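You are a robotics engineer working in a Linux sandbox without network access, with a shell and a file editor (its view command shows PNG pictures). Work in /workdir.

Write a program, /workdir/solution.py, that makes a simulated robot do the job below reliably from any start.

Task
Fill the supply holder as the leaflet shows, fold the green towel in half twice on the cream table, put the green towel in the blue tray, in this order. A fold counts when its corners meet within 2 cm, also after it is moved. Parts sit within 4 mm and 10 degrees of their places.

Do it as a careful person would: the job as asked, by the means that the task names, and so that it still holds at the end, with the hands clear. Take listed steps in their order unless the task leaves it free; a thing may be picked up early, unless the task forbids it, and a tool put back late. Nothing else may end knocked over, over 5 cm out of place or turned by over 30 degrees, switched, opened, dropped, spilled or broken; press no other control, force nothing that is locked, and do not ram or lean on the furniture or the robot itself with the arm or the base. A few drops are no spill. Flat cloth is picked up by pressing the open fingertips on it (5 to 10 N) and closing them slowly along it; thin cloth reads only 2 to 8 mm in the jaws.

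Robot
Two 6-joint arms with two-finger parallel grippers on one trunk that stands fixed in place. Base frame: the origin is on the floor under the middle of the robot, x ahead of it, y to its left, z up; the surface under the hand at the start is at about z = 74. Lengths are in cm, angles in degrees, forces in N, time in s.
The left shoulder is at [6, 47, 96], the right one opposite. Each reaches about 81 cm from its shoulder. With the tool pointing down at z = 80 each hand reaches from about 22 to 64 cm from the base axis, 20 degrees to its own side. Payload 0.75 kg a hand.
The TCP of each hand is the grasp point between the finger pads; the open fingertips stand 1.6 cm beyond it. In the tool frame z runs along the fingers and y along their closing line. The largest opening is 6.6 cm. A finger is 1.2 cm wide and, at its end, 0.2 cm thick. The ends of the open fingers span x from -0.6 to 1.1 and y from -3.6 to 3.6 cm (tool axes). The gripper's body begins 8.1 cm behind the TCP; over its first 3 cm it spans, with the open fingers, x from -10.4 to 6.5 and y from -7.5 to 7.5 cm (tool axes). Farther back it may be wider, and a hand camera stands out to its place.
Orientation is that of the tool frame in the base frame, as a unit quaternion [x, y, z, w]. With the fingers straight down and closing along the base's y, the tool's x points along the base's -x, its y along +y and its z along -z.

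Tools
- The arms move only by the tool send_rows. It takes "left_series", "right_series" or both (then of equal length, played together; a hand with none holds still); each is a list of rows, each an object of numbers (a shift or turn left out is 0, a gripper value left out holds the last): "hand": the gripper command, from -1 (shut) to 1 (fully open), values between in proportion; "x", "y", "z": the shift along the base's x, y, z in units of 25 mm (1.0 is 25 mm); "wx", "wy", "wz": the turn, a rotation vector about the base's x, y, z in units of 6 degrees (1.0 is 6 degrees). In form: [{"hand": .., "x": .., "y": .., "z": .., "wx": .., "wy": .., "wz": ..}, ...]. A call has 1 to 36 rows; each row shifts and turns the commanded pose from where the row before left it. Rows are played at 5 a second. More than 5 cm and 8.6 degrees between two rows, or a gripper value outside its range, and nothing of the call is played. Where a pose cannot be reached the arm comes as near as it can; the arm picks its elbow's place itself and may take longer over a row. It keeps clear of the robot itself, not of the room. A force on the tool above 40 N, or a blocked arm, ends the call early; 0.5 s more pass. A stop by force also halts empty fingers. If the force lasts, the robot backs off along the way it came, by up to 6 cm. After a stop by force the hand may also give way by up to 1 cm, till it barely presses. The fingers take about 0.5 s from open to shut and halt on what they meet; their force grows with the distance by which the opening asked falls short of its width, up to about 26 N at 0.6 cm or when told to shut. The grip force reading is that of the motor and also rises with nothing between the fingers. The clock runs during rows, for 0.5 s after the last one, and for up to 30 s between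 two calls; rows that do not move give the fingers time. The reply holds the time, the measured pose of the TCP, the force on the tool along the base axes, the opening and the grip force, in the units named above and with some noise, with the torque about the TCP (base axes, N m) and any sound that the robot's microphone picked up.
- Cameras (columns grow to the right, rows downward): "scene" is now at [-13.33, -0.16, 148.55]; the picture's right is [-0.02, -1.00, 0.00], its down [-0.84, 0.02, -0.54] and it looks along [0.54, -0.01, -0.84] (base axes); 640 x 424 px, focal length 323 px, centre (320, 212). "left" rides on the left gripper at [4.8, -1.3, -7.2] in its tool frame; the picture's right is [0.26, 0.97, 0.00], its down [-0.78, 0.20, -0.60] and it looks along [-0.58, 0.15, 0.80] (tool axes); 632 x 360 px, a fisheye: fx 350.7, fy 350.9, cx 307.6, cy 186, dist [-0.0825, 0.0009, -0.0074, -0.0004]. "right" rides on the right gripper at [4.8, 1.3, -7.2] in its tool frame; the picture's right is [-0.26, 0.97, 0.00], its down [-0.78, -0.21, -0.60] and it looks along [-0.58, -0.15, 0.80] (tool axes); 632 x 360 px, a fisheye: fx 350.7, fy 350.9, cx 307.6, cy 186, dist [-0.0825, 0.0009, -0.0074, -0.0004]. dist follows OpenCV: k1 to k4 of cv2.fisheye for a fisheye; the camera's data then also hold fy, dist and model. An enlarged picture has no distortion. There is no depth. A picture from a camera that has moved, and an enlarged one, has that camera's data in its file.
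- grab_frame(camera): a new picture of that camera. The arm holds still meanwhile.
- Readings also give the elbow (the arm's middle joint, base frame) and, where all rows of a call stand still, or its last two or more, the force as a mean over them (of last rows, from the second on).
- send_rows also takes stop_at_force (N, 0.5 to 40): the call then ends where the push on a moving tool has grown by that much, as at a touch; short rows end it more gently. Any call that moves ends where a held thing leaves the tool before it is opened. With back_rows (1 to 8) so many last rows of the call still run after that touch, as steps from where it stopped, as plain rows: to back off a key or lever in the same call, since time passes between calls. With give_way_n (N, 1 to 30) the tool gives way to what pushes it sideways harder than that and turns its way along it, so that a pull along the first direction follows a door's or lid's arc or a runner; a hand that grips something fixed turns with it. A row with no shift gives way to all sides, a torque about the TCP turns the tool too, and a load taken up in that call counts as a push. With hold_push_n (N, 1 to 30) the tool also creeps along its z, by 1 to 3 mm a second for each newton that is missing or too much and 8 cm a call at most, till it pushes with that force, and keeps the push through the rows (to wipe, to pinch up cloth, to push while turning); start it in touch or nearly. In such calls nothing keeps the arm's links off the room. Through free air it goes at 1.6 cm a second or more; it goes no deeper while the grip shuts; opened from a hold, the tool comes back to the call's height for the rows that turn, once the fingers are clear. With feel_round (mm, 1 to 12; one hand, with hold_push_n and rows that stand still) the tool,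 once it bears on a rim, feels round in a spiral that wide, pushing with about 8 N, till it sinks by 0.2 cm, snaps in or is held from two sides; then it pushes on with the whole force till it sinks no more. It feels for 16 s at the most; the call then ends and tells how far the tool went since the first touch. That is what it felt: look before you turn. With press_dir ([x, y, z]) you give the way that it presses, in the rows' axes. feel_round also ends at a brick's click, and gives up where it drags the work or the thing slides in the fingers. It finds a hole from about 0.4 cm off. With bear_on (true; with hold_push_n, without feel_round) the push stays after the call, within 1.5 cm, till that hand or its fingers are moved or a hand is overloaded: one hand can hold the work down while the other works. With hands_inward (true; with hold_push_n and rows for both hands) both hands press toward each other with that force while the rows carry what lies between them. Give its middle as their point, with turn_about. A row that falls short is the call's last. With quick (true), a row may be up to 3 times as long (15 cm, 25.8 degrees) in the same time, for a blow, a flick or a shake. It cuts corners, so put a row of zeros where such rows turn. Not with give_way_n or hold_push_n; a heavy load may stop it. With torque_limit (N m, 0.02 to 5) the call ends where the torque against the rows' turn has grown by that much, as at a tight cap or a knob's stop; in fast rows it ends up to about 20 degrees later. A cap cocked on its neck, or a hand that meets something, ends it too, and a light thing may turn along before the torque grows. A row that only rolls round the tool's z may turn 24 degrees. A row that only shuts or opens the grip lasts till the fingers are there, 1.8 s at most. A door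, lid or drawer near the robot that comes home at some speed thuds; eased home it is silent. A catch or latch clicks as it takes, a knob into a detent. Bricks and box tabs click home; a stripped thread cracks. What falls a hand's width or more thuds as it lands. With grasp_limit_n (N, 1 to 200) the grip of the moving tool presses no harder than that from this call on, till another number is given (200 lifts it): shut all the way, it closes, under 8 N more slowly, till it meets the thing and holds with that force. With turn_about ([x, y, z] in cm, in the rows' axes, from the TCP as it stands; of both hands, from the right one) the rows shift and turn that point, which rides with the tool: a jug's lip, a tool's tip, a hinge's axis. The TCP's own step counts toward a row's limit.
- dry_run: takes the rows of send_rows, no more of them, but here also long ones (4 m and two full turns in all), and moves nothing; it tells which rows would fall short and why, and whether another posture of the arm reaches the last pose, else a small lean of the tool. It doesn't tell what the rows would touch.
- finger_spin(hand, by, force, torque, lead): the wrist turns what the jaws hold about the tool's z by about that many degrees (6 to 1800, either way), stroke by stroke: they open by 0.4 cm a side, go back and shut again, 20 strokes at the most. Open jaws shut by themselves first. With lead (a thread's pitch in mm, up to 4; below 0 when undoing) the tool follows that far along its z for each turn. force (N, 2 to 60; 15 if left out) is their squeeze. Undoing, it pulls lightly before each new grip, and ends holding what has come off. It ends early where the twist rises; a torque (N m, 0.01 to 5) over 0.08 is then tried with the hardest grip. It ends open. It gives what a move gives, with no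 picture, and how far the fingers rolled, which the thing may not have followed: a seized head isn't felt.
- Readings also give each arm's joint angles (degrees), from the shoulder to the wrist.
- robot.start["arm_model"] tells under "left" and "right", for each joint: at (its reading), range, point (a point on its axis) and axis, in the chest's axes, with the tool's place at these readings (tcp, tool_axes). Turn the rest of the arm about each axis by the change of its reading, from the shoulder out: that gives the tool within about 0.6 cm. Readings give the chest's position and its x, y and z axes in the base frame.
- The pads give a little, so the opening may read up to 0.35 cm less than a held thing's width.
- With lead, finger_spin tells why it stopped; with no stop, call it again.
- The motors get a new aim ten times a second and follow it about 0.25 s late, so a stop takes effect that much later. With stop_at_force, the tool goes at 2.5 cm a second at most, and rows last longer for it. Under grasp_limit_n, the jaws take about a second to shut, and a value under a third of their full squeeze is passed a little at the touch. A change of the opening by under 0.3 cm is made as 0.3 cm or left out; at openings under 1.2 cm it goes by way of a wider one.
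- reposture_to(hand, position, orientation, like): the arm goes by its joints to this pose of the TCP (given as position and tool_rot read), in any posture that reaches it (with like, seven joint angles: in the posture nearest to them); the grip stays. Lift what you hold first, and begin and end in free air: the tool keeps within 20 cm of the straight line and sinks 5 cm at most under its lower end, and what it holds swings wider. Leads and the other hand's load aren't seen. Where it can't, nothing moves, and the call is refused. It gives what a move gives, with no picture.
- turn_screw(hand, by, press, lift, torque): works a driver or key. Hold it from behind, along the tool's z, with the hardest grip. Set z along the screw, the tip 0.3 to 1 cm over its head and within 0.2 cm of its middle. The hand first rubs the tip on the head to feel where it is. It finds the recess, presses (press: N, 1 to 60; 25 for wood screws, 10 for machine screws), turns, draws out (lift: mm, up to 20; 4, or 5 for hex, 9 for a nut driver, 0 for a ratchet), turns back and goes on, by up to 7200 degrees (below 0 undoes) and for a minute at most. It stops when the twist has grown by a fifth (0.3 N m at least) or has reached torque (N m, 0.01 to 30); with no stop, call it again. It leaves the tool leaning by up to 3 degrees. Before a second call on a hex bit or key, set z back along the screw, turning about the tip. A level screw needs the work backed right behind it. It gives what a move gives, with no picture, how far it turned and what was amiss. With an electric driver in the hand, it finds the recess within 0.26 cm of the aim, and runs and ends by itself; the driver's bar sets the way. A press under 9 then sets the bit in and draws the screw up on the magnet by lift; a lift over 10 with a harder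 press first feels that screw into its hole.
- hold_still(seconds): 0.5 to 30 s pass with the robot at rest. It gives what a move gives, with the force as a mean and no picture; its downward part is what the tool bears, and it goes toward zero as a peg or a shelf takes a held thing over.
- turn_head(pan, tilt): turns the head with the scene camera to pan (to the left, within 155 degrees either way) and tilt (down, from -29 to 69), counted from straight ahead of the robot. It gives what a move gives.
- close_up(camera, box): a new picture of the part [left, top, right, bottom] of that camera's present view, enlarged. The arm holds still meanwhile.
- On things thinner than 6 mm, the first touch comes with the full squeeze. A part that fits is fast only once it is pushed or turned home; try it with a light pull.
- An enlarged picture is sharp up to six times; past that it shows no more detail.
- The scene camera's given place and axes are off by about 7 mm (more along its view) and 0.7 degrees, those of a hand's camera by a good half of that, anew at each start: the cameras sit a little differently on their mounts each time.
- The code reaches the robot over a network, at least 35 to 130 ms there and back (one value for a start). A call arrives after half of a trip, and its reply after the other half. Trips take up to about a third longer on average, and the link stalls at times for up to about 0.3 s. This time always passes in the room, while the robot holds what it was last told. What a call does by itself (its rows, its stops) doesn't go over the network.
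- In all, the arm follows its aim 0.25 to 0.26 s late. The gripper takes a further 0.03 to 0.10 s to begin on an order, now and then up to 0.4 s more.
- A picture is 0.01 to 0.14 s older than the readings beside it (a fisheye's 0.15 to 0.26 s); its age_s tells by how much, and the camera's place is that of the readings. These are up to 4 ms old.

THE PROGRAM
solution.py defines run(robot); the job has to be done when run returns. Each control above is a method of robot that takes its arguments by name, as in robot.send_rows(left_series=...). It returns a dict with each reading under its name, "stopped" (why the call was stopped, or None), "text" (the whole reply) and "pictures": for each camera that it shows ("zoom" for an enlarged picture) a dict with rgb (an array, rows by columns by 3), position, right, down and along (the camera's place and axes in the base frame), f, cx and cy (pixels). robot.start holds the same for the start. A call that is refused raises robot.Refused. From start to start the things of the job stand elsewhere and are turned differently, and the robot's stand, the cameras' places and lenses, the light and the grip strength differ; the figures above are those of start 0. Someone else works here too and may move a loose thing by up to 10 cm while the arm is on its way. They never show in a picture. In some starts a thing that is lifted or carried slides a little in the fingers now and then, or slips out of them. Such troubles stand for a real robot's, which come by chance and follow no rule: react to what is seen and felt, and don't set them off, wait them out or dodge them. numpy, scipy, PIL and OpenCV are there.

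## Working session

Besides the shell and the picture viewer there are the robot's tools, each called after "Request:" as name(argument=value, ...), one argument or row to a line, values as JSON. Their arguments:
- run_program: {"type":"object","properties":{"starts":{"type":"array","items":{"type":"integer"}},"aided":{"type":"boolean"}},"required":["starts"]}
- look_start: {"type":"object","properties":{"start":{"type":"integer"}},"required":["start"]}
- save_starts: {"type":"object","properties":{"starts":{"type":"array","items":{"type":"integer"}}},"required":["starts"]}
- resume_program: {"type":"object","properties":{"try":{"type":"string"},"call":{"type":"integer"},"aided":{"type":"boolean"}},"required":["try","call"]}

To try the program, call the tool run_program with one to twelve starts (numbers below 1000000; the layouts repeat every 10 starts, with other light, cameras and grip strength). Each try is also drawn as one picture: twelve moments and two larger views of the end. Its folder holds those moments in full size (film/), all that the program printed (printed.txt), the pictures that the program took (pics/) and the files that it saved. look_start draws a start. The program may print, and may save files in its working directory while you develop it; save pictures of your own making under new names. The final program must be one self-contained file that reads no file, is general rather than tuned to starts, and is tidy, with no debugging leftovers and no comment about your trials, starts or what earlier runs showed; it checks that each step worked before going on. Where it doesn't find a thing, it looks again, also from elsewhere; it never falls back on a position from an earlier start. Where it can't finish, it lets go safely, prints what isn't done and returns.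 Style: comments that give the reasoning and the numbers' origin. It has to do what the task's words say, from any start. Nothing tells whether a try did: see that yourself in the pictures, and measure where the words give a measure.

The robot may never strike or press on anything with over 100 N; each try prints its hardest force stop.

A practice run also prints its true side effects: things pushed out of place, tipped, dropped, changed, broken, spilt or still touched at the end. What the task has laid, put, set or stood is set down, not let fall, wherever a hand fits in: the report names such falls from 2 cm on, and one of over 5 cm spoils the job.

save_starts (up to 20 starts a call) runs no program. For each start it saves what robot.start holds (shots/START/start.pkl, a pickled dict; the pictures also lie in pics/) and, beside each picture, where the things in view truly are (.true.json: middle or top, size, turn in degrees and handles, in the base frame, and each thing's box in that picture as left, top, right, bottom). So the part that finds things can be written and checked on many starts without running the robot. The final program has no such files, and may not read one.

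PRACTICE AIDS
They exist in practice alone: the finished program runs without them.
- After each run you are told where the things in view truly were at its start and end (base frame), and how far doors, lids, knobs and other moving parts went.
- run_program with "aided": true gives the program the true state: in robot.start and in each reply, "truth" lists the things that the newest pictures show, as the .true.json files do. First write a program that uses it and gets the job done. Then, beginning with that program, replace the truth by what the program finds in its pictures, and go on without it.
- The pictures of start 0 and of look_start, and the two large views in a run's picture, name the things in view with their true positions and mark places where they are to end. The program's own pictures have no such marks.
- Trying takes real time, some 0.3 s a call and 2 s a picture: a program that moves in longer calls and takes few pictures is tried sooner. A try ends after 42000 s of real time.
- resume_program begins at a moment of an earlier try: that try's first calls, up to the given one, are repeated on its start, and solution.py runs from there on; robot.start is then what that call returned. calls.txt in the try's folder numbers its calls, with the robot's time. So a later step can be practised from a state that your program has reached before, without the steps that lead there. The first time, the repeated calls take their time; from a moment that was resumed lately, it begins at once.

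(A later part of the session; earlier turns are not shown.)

```bash
cd /workdir && cat src/40_survey.py src/30_calib.py
```

```text
# ---------------------------------------------------------------- finding the things

WORK_AREA = ([15, -65], [100, 65])                # the table top as far as the arms reach, and some more
OVERVIEW = [[22, 56, TABLE], [22, -50, TABLE], [90, 60, TABLE + 14], [90, -50, TABLE]]
HEAD_VIEWS = [(5, 50), (20, 46), (-10, 54)]       # pan and tilt; the first shows all of WORK_AREA
TOWEL_SIZE = np.array([28.0, 40.0])               # flat, along x and y (measured in the scene camera's pictures)


class Leaflet(Solid):
    """The leaflet as an obstacle: a sheet of 43 by 29 cm that leans back by at least 15 degrees."""

    def __init__(self, left, right):
        """From the lower corners of its last drawing; its foot ends 1.7 cm before and beside the right one."""
        along = unit(left - right)
        back = np.cross(along, UP)
        super().__init__(at(right - 1.7 * (along + back), TABLE), np.column_stack([back, along, UP]) @ rot([0, 15, 0]))

    def gap(self, points):
        return box_gap(points, [0, 0, -5], [20, 43, 29])


def block(low, high):
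    """The eight corners of a box."""
    return np.array(list(itertools.product(*zip(low, high))), float)


def rectangles(view, colour, z, size):
    """Patches of a colour that might be a level rectangle of this size (long, short), the likeliest first:
    the middle of each, and axes with x along its long side."""
    plan, found = Plan(*WORK_AREA, 0.3, z), []
    for contour in blobs(plan.draw(view, colour_map(view, colour)) > 0.4, close=2, least=0.4 * np.prod(size) / 0.09):
        middle, sides, angle = cv2.minAreaRect(contour)
        misfit = norm(np.log(np.sort(sides)[::-1] * plan.cell / size)) + 1 - cv2.contourArea(contour) / np.prod(sides)
        yaw = angle + (90 if sides[1] > sides[0] else 0)
        found.append((misfit, at(plan.place(middle), TABLE), rot([0, 0, (yaw + 90) % 180 - 90])))
    return [f[1:] for f in sorted(found, key=lambda f: f[0]) if f[0] < 1.0]


def fit_in_scene(view, thing):
    """The thing moved to where a scene picture shows it, and the share of its edges found there.

    Its known size tells its distance, so its height over the table shows the camera's own error.
    """
    start = rough_shift(view, thing, 1.6)
    change, share = align(view, thing, [0.5, 0.5, 6, 2, 2, 1.5], (12, 8, 6, 4, 3, 2), start=start)
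    return thing.moved(change, thing.pos), share


def find_holder(rig, overview):
    size = [Holder.WIDTH, Holder.DEPTH]
    for middle, _ in rectangles(overview, "wood", TABLE + 1, size)[:3]:
        view = rig.zoom(middle + block([-11, -15, 0], [11, 15, 4]))
        for middle, axes in rectangles(view, "wood", TABLE + 1, size)[:1]:
            ways = [axes @ rot([0, 0, turn]) for turn in (90, -90)]
            holder, share = max((fit_in_scene(view, Holder(middle - way[:, 0] * size[1] / 2, way)) for way in ways),
                                key=lambda fit: fit[1])
            if share > 0.5:
                return holder
    return None


def find_tray(rig, overview):
    for middle, _ in rectangles(overview, "blue", TABLE + 2, 2 * Tray.HALF + 1)[:2]:
        view = rig.zoom(middle + block([-19, -16, 0], [19, 16, 4]))
        for middle, axes in rectangles(view, "blue", TABLE + 2, 2 * Tray.HALF + 1)[:1]:
            tray, share = fit_in_scene(view, Tray(middle, axes))
            if share > 0.4:
                return tray
    return None


def find_table_edge(rig, overview):
    """x of the table's near edge in front of the robot, or of as much of it as the robot's stand lets be seen."""
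    plan = Plan([15, -22], [60, 22], 0.25, TABLE)
    top = cv2.morphologyEx((plan.draw(overview, colour_map(overview, "cream")) > 0.5).astype(np.uint8), cv2.MORPH_OPEN, disc(1))
    return plan.low[0] + plan.cell * np.percentile(top.argmax(1)[top.any(1)], 30) if top.any() else None


def read_panel(view, contour):
    """If the patch is the leaflet's drawing of the filled holder from above: which part is at which seat,
    and the leaflet."""
    hull = cv2.convexHull(contour)
    corners = cv2.approxPolyDP(hull, 0.04 * cv2.arcLength(hull, True), True)[:, 0].astype(np.float32)
    if len(corners) != 4 or cv2.contourArea(corners) < 0.85 * cv2.contourArea(hull):
        return None
    corners = corners[[np.argmax(corners @ way) for way in ([-1, 1], [1, 1], [1, -1], [-1, -1])]]
    half, depth = Holder.WIDTH / 2, Holder.DEPTH   # the drawing has the pockets at the bottom, the pegs at the top
    to_picture = cv2.getPerspectiveTransform(np.float32([[0, half], [0, -half], [depth, -half], [depth, half]]), corners)
    seats = Holder.PEGS + Holder.POCKETS
    match = np.zeros((len(PARTS), len(seats)))
    for (i, part), (j, seat) in itertools.product(enumerate(PARTS), enumerate(seats)):
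        on_peg = j < len(Holder.PEGS)
        if on_peg == part.name.endswith("spool") and (on_peg or part.radius < seat[2]):
            circle = ring([*seat[:2], 0], 0.3 if part.top_radius < 1 else 0.72 * part.radius)[:, :2]
            uv = cv2.perspectiveTransform(circle[None].astype(np.float32), to_picture)[0]
            shade = sample(colour_map(view, part.colour), uv)
            if part.colour == "orange":   # the bottle's white shoulder is larger than its cap, and not like wood
                uv = cv2.perspectiveTransform(ring([*seat[:2], 0], 1.15)[None, :, :2].astype(np.float32), to_picture)[0]
                shade = np.minimum(sample(colour_map(view, "white") + colour_map(view, "cream"), uv), 1)
            match[i, j] = shade.mean()
    chosen = linear_sum_assignment(-match)
    if np.sort(match[chosen])[1] < 0.4 or match[chosen].min() == 0:   # five clear ones also settle the sixth
        return None
    return {PARTS[i].name: seats[j] for i, j in zip(*chosen)}, Leaflet(*view.on_plane(corners[:2], TABLE + 2.3))


def find_leaflet(rig, overview):
    """The seat of each part as the leaflet shows it, and the leaflet itself; None if it cannot be read."""
    def drawings(view, least):
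        for contour in blobs(colour_map(view, "wood") > 0.3, close=1, least=least):
            shape = filled(cv2.convexHull(contour), view.rgb.shape)
            size = np.sqrt(shape.sum())
            around = cv2.dilate(shape, disc(0.15 * size + 1)) > cv2.dilate(shape, disc(0.05 * size))
            if colour_map(view, "white")[around].mean() > 0.4:
                yield contour

    found = list(drawings(overview, 60))
    if not found:
        return None
    view = rig.zoom(overview.on_plane(np.vstack(found), TABLE), margin=18)
    pixels = view.rgb.reshape(-1, 3)
    view.maps["table"] = np.median(pixels[pixels.min(1) > np.median(pixels.min(1))], axis=0) * CREAM / PAPER
    return next(filter(None, (read_panel(view, contour) for contour in drawings(view, 1000))), None)


class Towel:
    """The towel as a scene picture shows it from above: its green pattern, its outline, and the outline's
    corners (near left, near right, far right, far left)."""

    def __init__(self, view, rough):
        self.view, self.plan = view, Plan(rough.min(0) - 12, rough.max(0) + 12, 0.1, TABLE + 0.1)
        self.pattern = self.plan.draw(view, greenness(view.rgb))
        checks = filled(blobs(self.pattern > 0.05, close=10)[0], self.plan.shape)
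        # Its pale stripes reach up to 0.7 cm beyond the green checks, and are a tenth greener than the table.
        top = blur(self.plan.draw(view, view.rgb), 0.8) + 2
        tint = np.log(top[..., 1] / top[..., 0])
        bare = self.plan.draw(view, colour_map(view, "cream")) * (1 - cv2.dilate(checks, disc(9)))
        tint -= blur(tint * bare, 20) / (blur(bare, 20) + 1e-6)
        cloth = checks | (tint > 0.06) & (top.min(2) > 30) & cv2.dilate(checks, disc(7))
        self.outline = self.plan.place(blobs(cv2.morphologyEx(cloth, cv2.MORPH_OPEN, disc(1)), close=10)[0])
        self.middle = (self.outline.min(0) + self.outline.max(0)) / 2
        angle = cv2.minAreaRect(self.outline[:, :2].astype(np.float32))[2]
        self.axes = rot([0, 0, (angle + 45) % 90 - 45])
        ways = np.array([[-1, 1, 0], [-1, -1, 0], [1, -1, 0], [1, 1, 0]]) @ self.axes.T
        self.corners = self.outline[np.argmax(self.outline @ ways.T, axis=0)]
        self.size = np.ptp(np.percentile(self.outline @ self.axes, [8, 92], axis=0), axis=0)[:2]

    def edge(self, point, way, half=1.2):
        """Where a path 2 * half wide through point, going that way, leaves the towel."""
        offsets = self.outline - at(point, self.plan.z)
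        along = offsets[np.abs(offsets @ np.cross(UP, way)) < half] @ way
        return at(point, TABLE) + way * along.max()


def find_towel(rig, overview):
    plan = Plan(*WORK_AREA, 0.3, TABLE)
    for contour in blobs(plan.draw(overview, colour_map(overview, "green")) > 0.4, close=4, least=60 / 0.09)[:1]:
        rough = plan.place(contour)
        return Towel(rig.zoom(block(rough.min(0) - [3, 3, 0], rough.max(0) + [3, 3, 2])), rough)
    return None


def look_for(rig, finder, what, overview=None):
    """Run a finder on a picture of the table; failing that, clear the view and try with the head turned."""
    found = finder(rig, overview or rig.zoom(OVERVIEW))
    for head in HEAD_VIEWS if found is None else ():
        rig.park()
        rig.aim_head(*head)
        found = finder(rig, rig.zoom(OVERVIEW))
        if found is not None:
            if head != HEAD_VIEWS[0]:
                rig.aim_head(*HEAD_VIEWS[0])
            break
    if found is None:
        raise Trouble(f"cannot find {what}")
    return found


def level_scene(rig, holder, tray, eye):
    """Correct the scene camera, along its view and about the forward axis, so that both things stand on the table."""
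    places = np.array([holder.world([Holder.DEPTH / 2, 0, 0]), tray.pos])
    along = unit(SCENE_PIVOT - eye)
    slopes = np.c_[np.radians(places[:, 1] - SCENE_PIVOT[1]), [along[2]] * 2]
    roll, shift = np.linalg.solve(slopes.T @ slopes + np.diag([0.1, 0.02]), slopes.T @ (TABLE - places[:, 2]))
    rig.scene_error = np.r_[roll, 0, 0, shift * along]
    return [thing.moved(rig.scene_error, SCENE_PIVOT).levelled() for thing in (holder, tray)]


def locate(view, part, feet, others=(), mask=None, lift=0.0):
    """The part standing at the best of these places, or None. lift is how far its height may be off."""
    part = part.posed(part.pos, np.eye(3))
    foot, score = best_foot(view, part, feet, mask)
    if score < 0.55:
        return None
    part = part.posed(foot, np.eye(3))
    pixels = view.focal[0] / norm(foot - view.pos)   # per cm
    reaches = [max(k * pixels, 2) for k in (0.4, 0.25, 0.15, 0.08, 0.05)]
    change, share = align(view, part, [0, 0, 0, 0.5, 0.5, lift], reaches, others=others, mask=mask)
    return part.moved(change, foot) if share > 0.35 else None


def area(middle, half, z, cell=0.5):
    """A list of places on a level grid round middle."""
    return Plan(middle[:2] - half, middle[:2] + half + cell, cell, z).points.reshape(-1, 3)

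# ---------------------------------------------------------------- where the hands truly are

def greenness(rgb):
    """How far green exceeds both other colours: about 0.16 on the towel's checks, 0 on table and tray."""
    c = blur(rgb, 0.7)
    return np.clip((c[..., 1] - np.maximum(c[..., 0], c[..., 2])) / (c.sum(2) + 30), 0, 1)


def finger_mask(arm, view, margin=9):
    """The pixels of a hand picture that the fingers or the lens's dark corners may hide."""
    mask = np.zeros(view.rgb.shape[:2], np.uint8)
    for rings in finger_rings(arm.width):
        uv = view.project(view.tcp + rings @ view.tool.T)
        for near, far in zip(uv, uv[1:]):
            cv2.fillConvexPoly(mask, cv2.convexHull(np.vstack([near, far]).astype(np.int32)), 1)
    pixels = np.dstack(np.meshgrid(np.arange(view.size[0]), np.arange(view.size[1])))
    return cv2.dilate(mask | (norm(pixels - view.centre) > 312), disc(margin))


def find_mount(arm, views):
    """The hand camera's true less given place, from where the open fingertips show; None if they don't.

    The views have different backgrounds, so only the black fingers are dark in all of them.
    """
    view = views[-1]
    tips = view.tcp + np.array([[0.6, s * (arm.width / 2 + 0.06), TIP] for s in (-1, 1)]) @ view.tool.T
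    value, seen = np.max([blur(v.rgb, 1.0).max(2) for v in views], axis=0), []
    for tip, side in zip(tips, (-1, 1)):
        expected = view.project(tip)
        u, v = view.project(tip + view.tool @ [0.0, side * 0.9, -2.6]).astype(int)  # well inside that finger
        dark = (value < 1.4 * np.percentile(value[v - 15:v + 16, u - 15:u + 16], 40) + 20).astype(np.uint8)
        labels = cv2.connectedComponents(dark & cv2.dilate(cv2.morphologyEx(dark, cv2.MORPH_OPEN, disc(4)), disc(4)))[1]
        finger = np.bincount(labels[v - 15:v + 16, u - 15:u + 16].ravel(), minlength=2)[1:].argmax() + 1
        pixels = np.argwhere(labels == finger)[:, ::-1]
        pixels = pixels[norm(pixels - expected) < 55]
        if len(pixels) < 100:
            return None
        outward = unit(view.project(tip + view.tool @ [0.1, -side * 0.04, 0]) - expected)
        seen.append(pixels[np.argsort(pixels @ outward)[-3:]].mean(0))
    fit = least_squares(lambda d: (view.project(tips - view.tool @ d) - seen).ravel(), np.zeros(3))
    return fit.x if np.abs(fit.fun).max() < 3 and norm(fit.x) < 1.8 else None


def match_towel(view, mask, plan, pattern, span):
    """Move a hand camera till its picture of the flat towel matches pattern (greenness on plan).

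    All turns up to span degrees are tried, since the checks repeat. Returns (correlation, change).
    """
    uv = np.dstack(np.meshgrid(np.arange(6, view.size[0] - 6, 4), np.arange(4, view.size[1] - 4, 4))).reshape(-1, 2)
    uv = uv[(mask[uv[:, 1], uv[:, 0]] == 0) & (view.rays(uv)[:, 2] < -0.55)]
    rays, green, tcp = view.rays(uv), greenness(view.rgb), view.tcp

    def standard(values):
        return (values - values.mean(-1, keepdims=True)) / (values.std(-1, keepdims=True) + 1e-6)

    def hits(change, every):
        turn = rot(change[:3])
        origin, d = tcp + turn @ (view.pos - tcp) + change[3:], rays[::every] @ turn.T
        return plan.index(origin + d * (plan.z - origin[2]) / d[:, 2:])

    def refine(change, reference, seen, every):
        def misfit(x):
            return standard(sample(reference, hits(x, every))) - seen

        def slopes(x):  # wide differences: the look-up resolves 1/32 pixel only
            return np.column_stack([(misfit(x + e) - misfit(x - e)) / (2 * e.max())
                                    for e in np.diag([0.1] * 3 + [0.03] * 3)])
        fit = least_squares(misfit, change, slopes, loss="soft_l1", f_scale=0.5, max_nfev=25, x_scale=[3] * 3 + [1] * 3)
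        return 1 - np.mean(fit.fun ** 2) / 2, fit.x

    coarse, seen = blur(pattern, 0.35 / plan.cell), standard(sample(blur(green, 4), uv[::5]))
    shifts = np.array(list(itertools.product(np.arange(-2, 2.1), repeat=2)))
    candidates = []
    for turn in itertools.product(np.arange(-span, span + 0.1, 2), repeat=3):
        scores = standard(sample(coarse, hits(np.r_[turn, 0, 0, 0], 5) + shifts[:, None] / plan.cell)) @ seen
        candidates.append((scores.max(), np.r_[turn, shifts[scores.argmax()], 0]))
    candidates.sort(key=lambda c: -c[0])
    _, best = max((refine(c, coarse, seen, 5) for _, c in candidates[:8]), key=lambda c: c[0])
    return refine(best, blur(pattern, 0.1 / plan.cell), standard(sample(blur(green, 1), uv)), 1)


def sight_towel(arm, towel):
    """Learn the arm's error here from a hand picture of the flat towel. False if the towel doesn't match."""
    view = arm.look()
    check_unmoved(arm.rig, towel.view, towel.outline, "green", "towel")
    score, change = match_towel(view, finger_mask(arm, view), towel.plan, towel.pattern, 3 if arm.sightings else 9)
    if score > 0.8:
        arm.correct(change)
    log('sight',arm.side,round(score,2),change) #DEV
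    return score > 0.8


def first_sighting(arm, towel):
    """Find the hand camera's mount and then the arm's error, over the middle of the flat towel."""
    views = []
    for ahead, aside in ((-7, 2), (-10, 5), (-10, 12), (-5, 8), (-12, 0)):
        arm.go(arm.reachable(towel.middle + [ahead, arm.sign * aside, 0], 14, DOWN), speed=17, opening=FULL)
        if arm.mount is None:
            views.append(arm.look())
            arm.mount = find_mount(arm, views) if len(views) > 1 else None
            log('mount',arm.side,len(views),arm.mount) #DEV
        if arm.mount is not None and sight_towel(arm, towel):
            return
    if not sight_towel(arm, towel):
        raise Setback(f"the {arm.side} hand's camera does not recognise the towel")


def sight_thing(arm, view, thing, span, others=()):
    """Learn the arm's error here, up to about span cm, from a fixed thing's edges in a hand picture."""
    mask = finger_mask(arm, view)
    start = rough_shift(view, thing, span, others, mask)
    spread = np.array([1.5, 1.5, 1.5, 0.5, 0.5, 0.4]) * span
    change, share = align(view, thing, spread, (12, 8, 5, 3, 2, 2), view.tcp, start, others, mask)
    log(' thing',type(thing).__name__,change,round(share,2),len(seen_edges(view,thing,others,mask)[0])) #DEV
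    keep(view,[thing.moved(change,view.tcp)]+list(others[-1:]),others[:-1],mask) #DEV
    if share > 0.4:
        arm.correct(-change)
    return share > 0.4


def check_unmoved(rig, before, points, colour, name):
    """Someone else may have moved the thing round these points since the scene picture before was taken.
    Its colour then shows where there was none; a hand that is now in the way only hides some of it."""
    plan = Plan(points.min(0) - 2.5, points.max(0) + 2.5, 0.2, TABLE)
    now = rig.zoom(block(plan.points[0, 0], plan.points[-1, -1]))
    was = cv2.dilate(plan.draw(before, colour_map(before, colour)), disc(2)) > 0.1
    new = (plan.draw(now, colour_map(now, colour)) > 0.7) & ~was & before.inside(before.project(plan.points))
    log('  new',name,round(new.sum()*plan.cell**2,1)) #DEV
    if new.sum() * plan.cell ** 2 > 8:
        raise Setback(f"the {name} has been moved")
```

```bash
cd /workdir && cat src/50_fill.py src/10_geometry.py
```

```text
# ---------------------------------------------------------------- filling the holder

PAD = np.array([0.12, 0.0, 0.7])   # the middle of the finger pads, tool axes
GRIP = 20                          # N: holds the parts against the push into their seats and spares the bottle


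class Filler:
    """Puts the parts into the holder with the left hand."""

    def __init__(self, rig, holder, leaflet, seats):
        self.rig, self.arm, self.holder, self.leaflet, self.seats = rig, rig.left, holder, leaflet, seats
        self.parts = {}      # by name, where last seen
        self.seated = set()

    def seat(self, part):
        """Where the part's foot belongs."""
        return self.holder.world([*self.seats[part.name][:2], Holder.FLOOR])

    def others(self, part):
        return [p for name, p in self.parts.items() if name != part.name]

    def survey(self):
        """Find the parts on the table, with the hands parked."""
        view = self.rig.zoom(self.holder.pos + block([-26, -16, 0], [16, 24, 6]))
        feet = area(self.holder.pos, 28, TABLE)
        feet = feet[view.inside(view.project(feet))]
        for part in PARTS:
            if part.name not in self.seated:
                found = locate(view, part, feet)
                log(part.name,found and found.pos) #DEV
                if found:
                    self.parts[part.name] = found
                else:
                    self.parts.pop(part.name, None)

    def calibrate(self):
        """Learn the left arm's error: roughly from the towel's checks, then from the holder itself."""
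        self.survey()
        first_sighting(self.arm, look_for(self.rig, find_towel, "the towel"))
        self.arm.go((self.holder.world([0, 0, 12]), tool(0, 10)))
        if not sight_thing(self.arm, self.arm.look(), self.holder, 1.4, list(self.parts.values())):
            raise Setback("the left hand's camera does not recognise the holder")

    @staticmethod
    def grip_height(part):
        """Of the pads over the part's foot: the fingertips have to stay above the rail when it is in a pocket."""
        return 1.9 if part.name.endswith("spool") else 2.7

    @staticmethod
    def opening(part):
        return min(2 * part.radius + 2.0, 6.5)

    def grasp_pose(self, part, foot, axes):
        return foot + UP * self.grip_height(part) - axes @ PAD, axes

    @staticmethod
    def clearance(pose, points, obstacles):
        return min(thing.distance(pose[0] + points @ pose[1].T).min() for thing in obstacles)

    def plans(self, part):
        """Tool axes for picking the part up and for setting it down, the roomiest pairs first.

        Both have the same lean, so that the part stays upright; a lean also gives reach.
        """
        obstacles, found = self.others(part) + [self.holder, self.leaflet], []
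        front = heading(self.holder.axes[:, 0])
        for lean in (10, 15, 20, 25, 0):
            choices = []
            for foot, opening, yaws in ((part.pos, self.opening(part), range(-100, 101, 10)),
                                        (self.seat(part), 2 * part.radius + 0.9, range(-40, 41, 10))):
                poses = {yaw: self.grasp_pose(part, foot, tool(front + yaw, lean)) for yaw in yaws}
                choices.append([(min(self.clearance(pose, hand_points(opening), obstacles), 1.0) - 0.004 * abs(yaw), pose[1])
                                for yaw, pose in poses.items() if self.arm.reaches(pose[0] + UP * 5, pose[1])])
            found += [(min(a, b) + 0.3 * (a + b) - 0.01 * abs(lean - 10), pick, place)
                      for (a, pick), (b, place) in itertools.product(*choices)]
        found.sort(key=lambda plan: -plan[0])
        log('plans',[(round(s,2),rotvec(a@DOWN.T).round(),rotvec(b@DOWN.T).round()) for s,a,b in found[:1]]) #DEV
        return [plan[1:] for plan in found]

    def travel(self, pos, axes, held=None, opening=None):
        """Up, across and down, no higher than is needed to clear the things on the way by 1.5 cm."""
        now, now_axes = self.arm.pose()
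        points, obstacles = hand_points(opening or self.arm.width), list(self.parts.values())
        if held:
            points = np.vstack([points, held.world(ring([0, 0, 0], held.radius, 1.0)[:, :3]), held.pos])
            obstacles = self.others(held)
        turn, shares = rotvec(axes @ now_axes.T), np.linspace(0, 1, int(norm(pos - now)) + 4)
        way = np.vstack([at(now + t * (pos - now), 0) + points @ (rot(t * turn) @ now_axes).T for t in shares])
        height = min(now[2], pos[2])
        while min(thing.distance(way + UP * height).min() for thing in obstacles + [self.holder]) < 1.5:
            height += 0.5
        stopped = self.arm.go((at(now, max(height, now[2])), now_axes), (at(pos, max(height, pos[2])), axes), (pos, axes),
                              speed=17, opening=opening)
        log(' travel',round(height-TABLE,1),self.arm.pose()[0]-pos,stopped) #DEV
        self.check_grip(held)
        if norm(self.arm.pose()[0] - pos) > 2:   # the high corner of the way was just out of reach
            self.arm.go((pos, axes), speed=10)

    def check_grip(self, held):
        if held and abs(self.arm.width - 2 * held.radius) > 0.8:
            raise Setback(f"the {held.name} is not in the fingers")

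    def sight_held(self, view, held):
        """The held part in tool axes, from a hand picture; None if it doesn't show where it should."""
        part = held.posed(view.tcp + view.tool @ held.pos, view.tool @ held.axes)
        mask = finger_mask(self.arm, view, 5)
        pivot = part.world([0, 0, self.grip_height(part)])
        change, share = align(view, part, [3, 3, 0, 0.3, 0.3, 0.3], (20, 14, 9, 6, 4, 3, 2), pivot, others=[self.holder], mask=mask)
        part = part.moved(change, pivot)
        log(' held',change,round(share,2),part.axes[:,2]) #DEV
        return part.posed(view.tool.T @ (part.pos - view.tcp), view.tool.T @ part.axes)

    def in_room(self, held):
        tcp, axes = self.arm.pose()
        return held.posed(tcp + axes @ held.pos, axes @ held.axes)

    def hover(self, part):
        """Get the open hand over the part, following it if it has been moved. Returns it as seen from there
        and the tool axes for picking it up and for setting it down."""
        for _ in range(3):
            pick, place = self.plans(part)[0]
            above = at(self.grasp_pose(part, part.pos, pick)[0], TABLE + part.height + 3.5)
            self.travel(above, pick, opening=self.opening(part))
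            view = self.arm.look()
            mask = finger_mask(self.arm, view)
            seen = locate(view, part, area(part.pos, 11, TABLE), self.others(part) + [self.holder], mask, lift=0.4)
            log(' seen',seen and seen.pos-part.pos) #DEV
            keep(view,[seen or part],[],mask) #DEV
            if seen is None:
                break
            if norm(seen.pos - part.pos) < 1.5:
                return seen, pick, place
            part = self.parts[part.name] = seen.levelled()
        raise Setback(f"the {part.name} is no longer where it was")

    def pick(self, part):
        """Take the part up; returns it in tool axes, and the tool axes for setting it down."""
        arm = self.arm
        seen, pick, place = self.hover(part)
        pos, _ = self.grasp_pose(part, seen.pos, pick)
        arm.go((at(pos, arm.pose()[0][2] - 1), pick), (pos + UP, pick), speed=10)
        arm.go((pos, pick), speed=5)
        miss = pos - arm.pose()[0]
        log(' at',miss) #DEV
        if norm(miss[:2]) > 0.2:
            arm.nudge(PAD, miss)
        tcp, axes = arm.pose()
        arm.grip(0, rows=5, grasp_limit_n=GRIP)
        log(' grip',arm.width,arm.pose()[0]-pos) #DEV
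        held = seen.posed(axes.T @ (seen.pos - tcp) * [1, 0, 1], axes.T)
        self.check_grip(held)
        return held, place

    def sight(self, held):
        view = self.arm.look()
        held = self.sight_held(view, held)
        sight_thing(self.arm, view, self.holder, 0.6, self.others(held) + [self.in_room(held)])
        log(' foot',self.in_room(held).pos-self.seat(held),'true',tfoot(self.rig,held)) #DEV
        return held

    def lower(self, held, rim):
        """Steer the part down into its seat in small steps, till it bears on something.

        The seats leave 0.17 cm of room a side. The arm is soft, so the push is gentle as long as the command
        is no more than 0.6 cm ahead of the part; on the rim, it then drops in as soon as it is steered right.
        """
        seat, ahead, stalls = self.seat(held), 0.0, 0
        for _ in range(22):
            miss = self.in_room(held).pos - seat
            over, off = miss[2] - rim, norm(miss[:2])
            if over > 0.7:
                down = over - 0.4
            elif over > -0.3:
                down = 0.3 if off < 0.12 + 0.3 * max(over, 0) or over < 0.1 else 0.0
            else:
                down = np.clip(miss[2] + 0.2, 0.3, 0.6)
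            down = min(down, max(0.6 - ahead, 0) if over < 0.15 else 9)
            stalls += ahead > 0.45
            log('   step',miss,round(down,2),round(ahead,2),self.arm.reading('force')) #DEV
            if miss[2] < 0.1 or stalls > (0 if miss[2] < 0.4 else 4):
                return
            self.arm.nudge(held.pos, -miss * (0.8 if off > 0.06 else 0), down)
            self.check_grip(held)
            sunk = miss[2] - (self.in_room(held).pos - seat)[2]
            ahead = max(ahead + down - sunk, 0) if over - sunk < 0.15 else 0.0

    def place(self, held, axes):
        arm, seat = self.arm, self.seat(held)
        rim = (Holder.PEG_TOP if held.name.endswith("spool") else Holder.RAIL_TOP) - Holder.FLOOR
        self.travel(seat + UP * (rim + 1.7) - axes @ held.pos, axes, held)
        held = self.sight(held)
        for _ in range(5):
            part = self.in_room(held)
            if norm((part.pos - seat)[:2]) > 0.8 or part.axes[2, 2] < 0.997 or part.pos[2] < seat[2] + rim + 0.3:
                tcp, now = arm.pose()
                axes = rot(np.degrees(np.cross(part.axes[:, 2], UP))) @ now
                pos = seat + UP * (rim + 1.0) - axes @ held.pos
                arm.go((at(tcp, pos[2] + 0.8), now), (pos + 0.8 * UP, axes), (pos, axes), speed=6)
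                held = self.sight(held)
            self.lower(held, rim)
            held = self.sight(held)
            if self.in_room(held).pos[2] < seat[2] + 0.4:
                break
            log(' RETRY') #DEV
        arm.grip(2 * held.radius + 0.9, rows=3)
        tcp, now = arm.pose()
        arm.go((tcp + UP * (held.height - self.grip_height(held) + 2.5), now), speed=10)
        self.parts[held.name] = held.posed(seat, np.eye(3))
        self.seated.add(held.name)

    def fetch(self, part, fresh):
        if next(fresh, True):
            self.survey()
        if part.name not in self.parts:
            raise Setback(f"cannot find the {part.name}")
        self.place(*self.pick(self.parts[part.name]))

    def fill(self):
        for part in PARTS:
            log('==',part.name) #DEV
            persist(self.rig, self.fetch, part, iter([False]), tries=4)
        self.rig.withdraw()
        view = self.rig.zoom(self.holder.world(block([-2, -12, 0], [14, 12, 8])))
        for part in PARTS:
            seen = locate(view, part, area(self.seat(part), 2, self.seat(part)[2]), self.others(part) + [self.holder])
            log('CHECK',part.name,seen and seen.pos-self.seat(part),tfoot(self.rig,part)) #DEV
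import copy
import itertools

import cv2
import numpy as np
from scipy.optimize import least_squares, linear_sum_assignment
from scipy.spatial.transform import Rotation

TABLE = 74.0                       # height of the table top (task text)
AHEAD, LEFT, UP = np.eye(3)
DOWN = np.diag([-1.0, 1.0, -1.0])  # fingers straight down, closing along y
TIP = 1.6                          # open fingertips beyond the TCP (task text)
FULL = 6.6                         # the largest opening (task text)


class Trouble(Exception):
    """A step did not work and cannot be mended."""


class Setback(Exception):
    """An attempt did not work; the hand is empty and free to try again."""


# ---------------------------------------------------------------- geometry

def rot(degrees):
    """Rotation matrix of a rotation vector in degrees."""
    return Rotation.from_rotvec(np.asarray(degrees, float), degrees=True).as_matrix()


def rotvec(matrix):
    return Rotation.from_matrix(matrix).as_rotvec(degrees=True)


def unit(v):
    v = np.asarray(v, float)
    return v / (np.linalg.norm(v, axis=-1, keepdims=True) + 1e-12)


def norm(v):
    return np.linalg.norm(v, axis=-1)


def heading(v):
    return np.degrees(np.arctan2(v[1], v[0]))


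def at(xy, z):
    """The point(s) xy at height z."""
    xy = np.asarray(xy, float)[..., :2]
    return np.concatenate([xy, np.full(xy.shape[:-1] + (1,), float(z))], axis=-1)


def sample(image, uv, outside=0):
    """Bilinear look-up of an image at an array of pixel places."""
    flat = np.nan_to_num(np.asarray(uv, np.float32).reshape(-1, 2), nan=-9).clip(-9, 30000)
    rows = np.pad(flat, ((0, -len(flat) % 1024), (0, 0))).reshape(-1, 1024, 2)  # remap limits its width
    out = cv2.remap(image, rows, None, cv2.INTER_LINEAR, borderValue=(outside,) * 3)
    return out.reshape((-1,) + image.shape[2:])[:len(flat)].reshape(np.shape(uv)[:-1] + image.shape[2:])


def blur(image, sigma):
    return cv2.GaussianBlur(image.astype(np.float32), (0, 0), sigma)


def disc(radius):
    size = 2 * int(round(radius)) + 1
    return cv2.getStructuringElement(cv2.MORPH_ELLIPSE, (size, size))


class View:
    """A picture with its camera (pinhole or fisheye)."""

    def __init__(self, picture):
        self.rgb = np.ascontiguousarray(picture["rgb"], np.uint8)
        self.pos = np.array(picture["position"], float)
        u, _, vt = np.linalg.svd(np.column_stack([picture[k] for k in ("right", "down", "along")]))
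        self.axes = u @ vt
        self.focal = np.array([picture["f"], picture.get("fy", picture["f"])], float)
        self.centre = np.array([picture["cx"], picture["cy"]], float)
        self.size = np.array(self.rgb.shape[1::-1])
        self.dist = np.array(picture["dist"], float) if picture.get("model") == "fisheye" else None
        self.maps = {}  # colour maps, made when first needed

    def _bend(self, angle):
        return angle * (1 + sum(k * angle ** (2 * i + 2) for i, k in enumerate(self.dist)))

    def project(self, points):
        c = (np.asarray(points, float) - self.pos) @ self.axes
        if self.dist is None:
            return self.centre + self.focal * c[..., :2] / np.maximum(c[..., 2:], 1e-3)
        r = norm(c[..., :2])[..., None] + 1e-9
        angle = np.minimum(np.arctan2(r, c[..., 2:]), 1.3)  # the lens model folds back beyond this
        return self.centre + self.focal * c[..., :2] * self._bend(angle) / r

    def rays(self, uv):
        m = (np.asarray(uv, float) - self.centre) / self.focal
        if self.dist is None:
            return unit(at(m, 1)) @ self.axes.T
        r = norm(m)[..., None] + 1e-9
        angles = np.linspace(0, 1.3, 400)
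        angle = np.interp(r, self._bend(angles), angles)
        return np.concatenate([m / r * np.sin(angle), np.cos(angle)], axis=-1) @ self.axes.T

    def on_plane(self, uv, z):
        """Where the pixels' rays meet the level plane at height z."""
        d = self.rays(uv)
        return self.pos + d * (z - self.pos[2]) / np.minimum(d[..., 2:], -1e-3)

    def inside(self, uv, margin=0):
        return np.all((uv >= margin) & (uv <= self.size - 1 - margin), axis=-1)

    def moved(self, change, pivot):
        """This view with its camera turned about pivot (change[:3], degrees) and shifted (change[3:])."""
        view, turn = copy.copy(self), rot(change[:3])
        view.axes = turn @ self.axes
        view.pos = pivot + turn @ (self.pos - pivot) + change[3:]
        return view


class Plan:
    """A square grid over a level rectangle, for looking at the table straight from above."""

    def __init__(self, low, high, cell, z):
        self.low, self.cell, self.z = np.array(low, float)[:2], cell, z
        self.shape = tuple(np.ceil((np.array(high)[:2] - self.low) / cell).astype(int))[::-1]
        self.points = self.place(np.dstack(np.meshgrid(np.arange(self.shape[1]), np.arange(self.shape[0]))))

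    def place(self, ij):
        return at(self.low + np.asarray(ij) * self.cell, self.z)

    def index(self, points):
        return (np.asarray(points)[..., :2] - self.low) / self.cell

    def draw(self, view, image):
        return sample(image, view.project(self.points))
```

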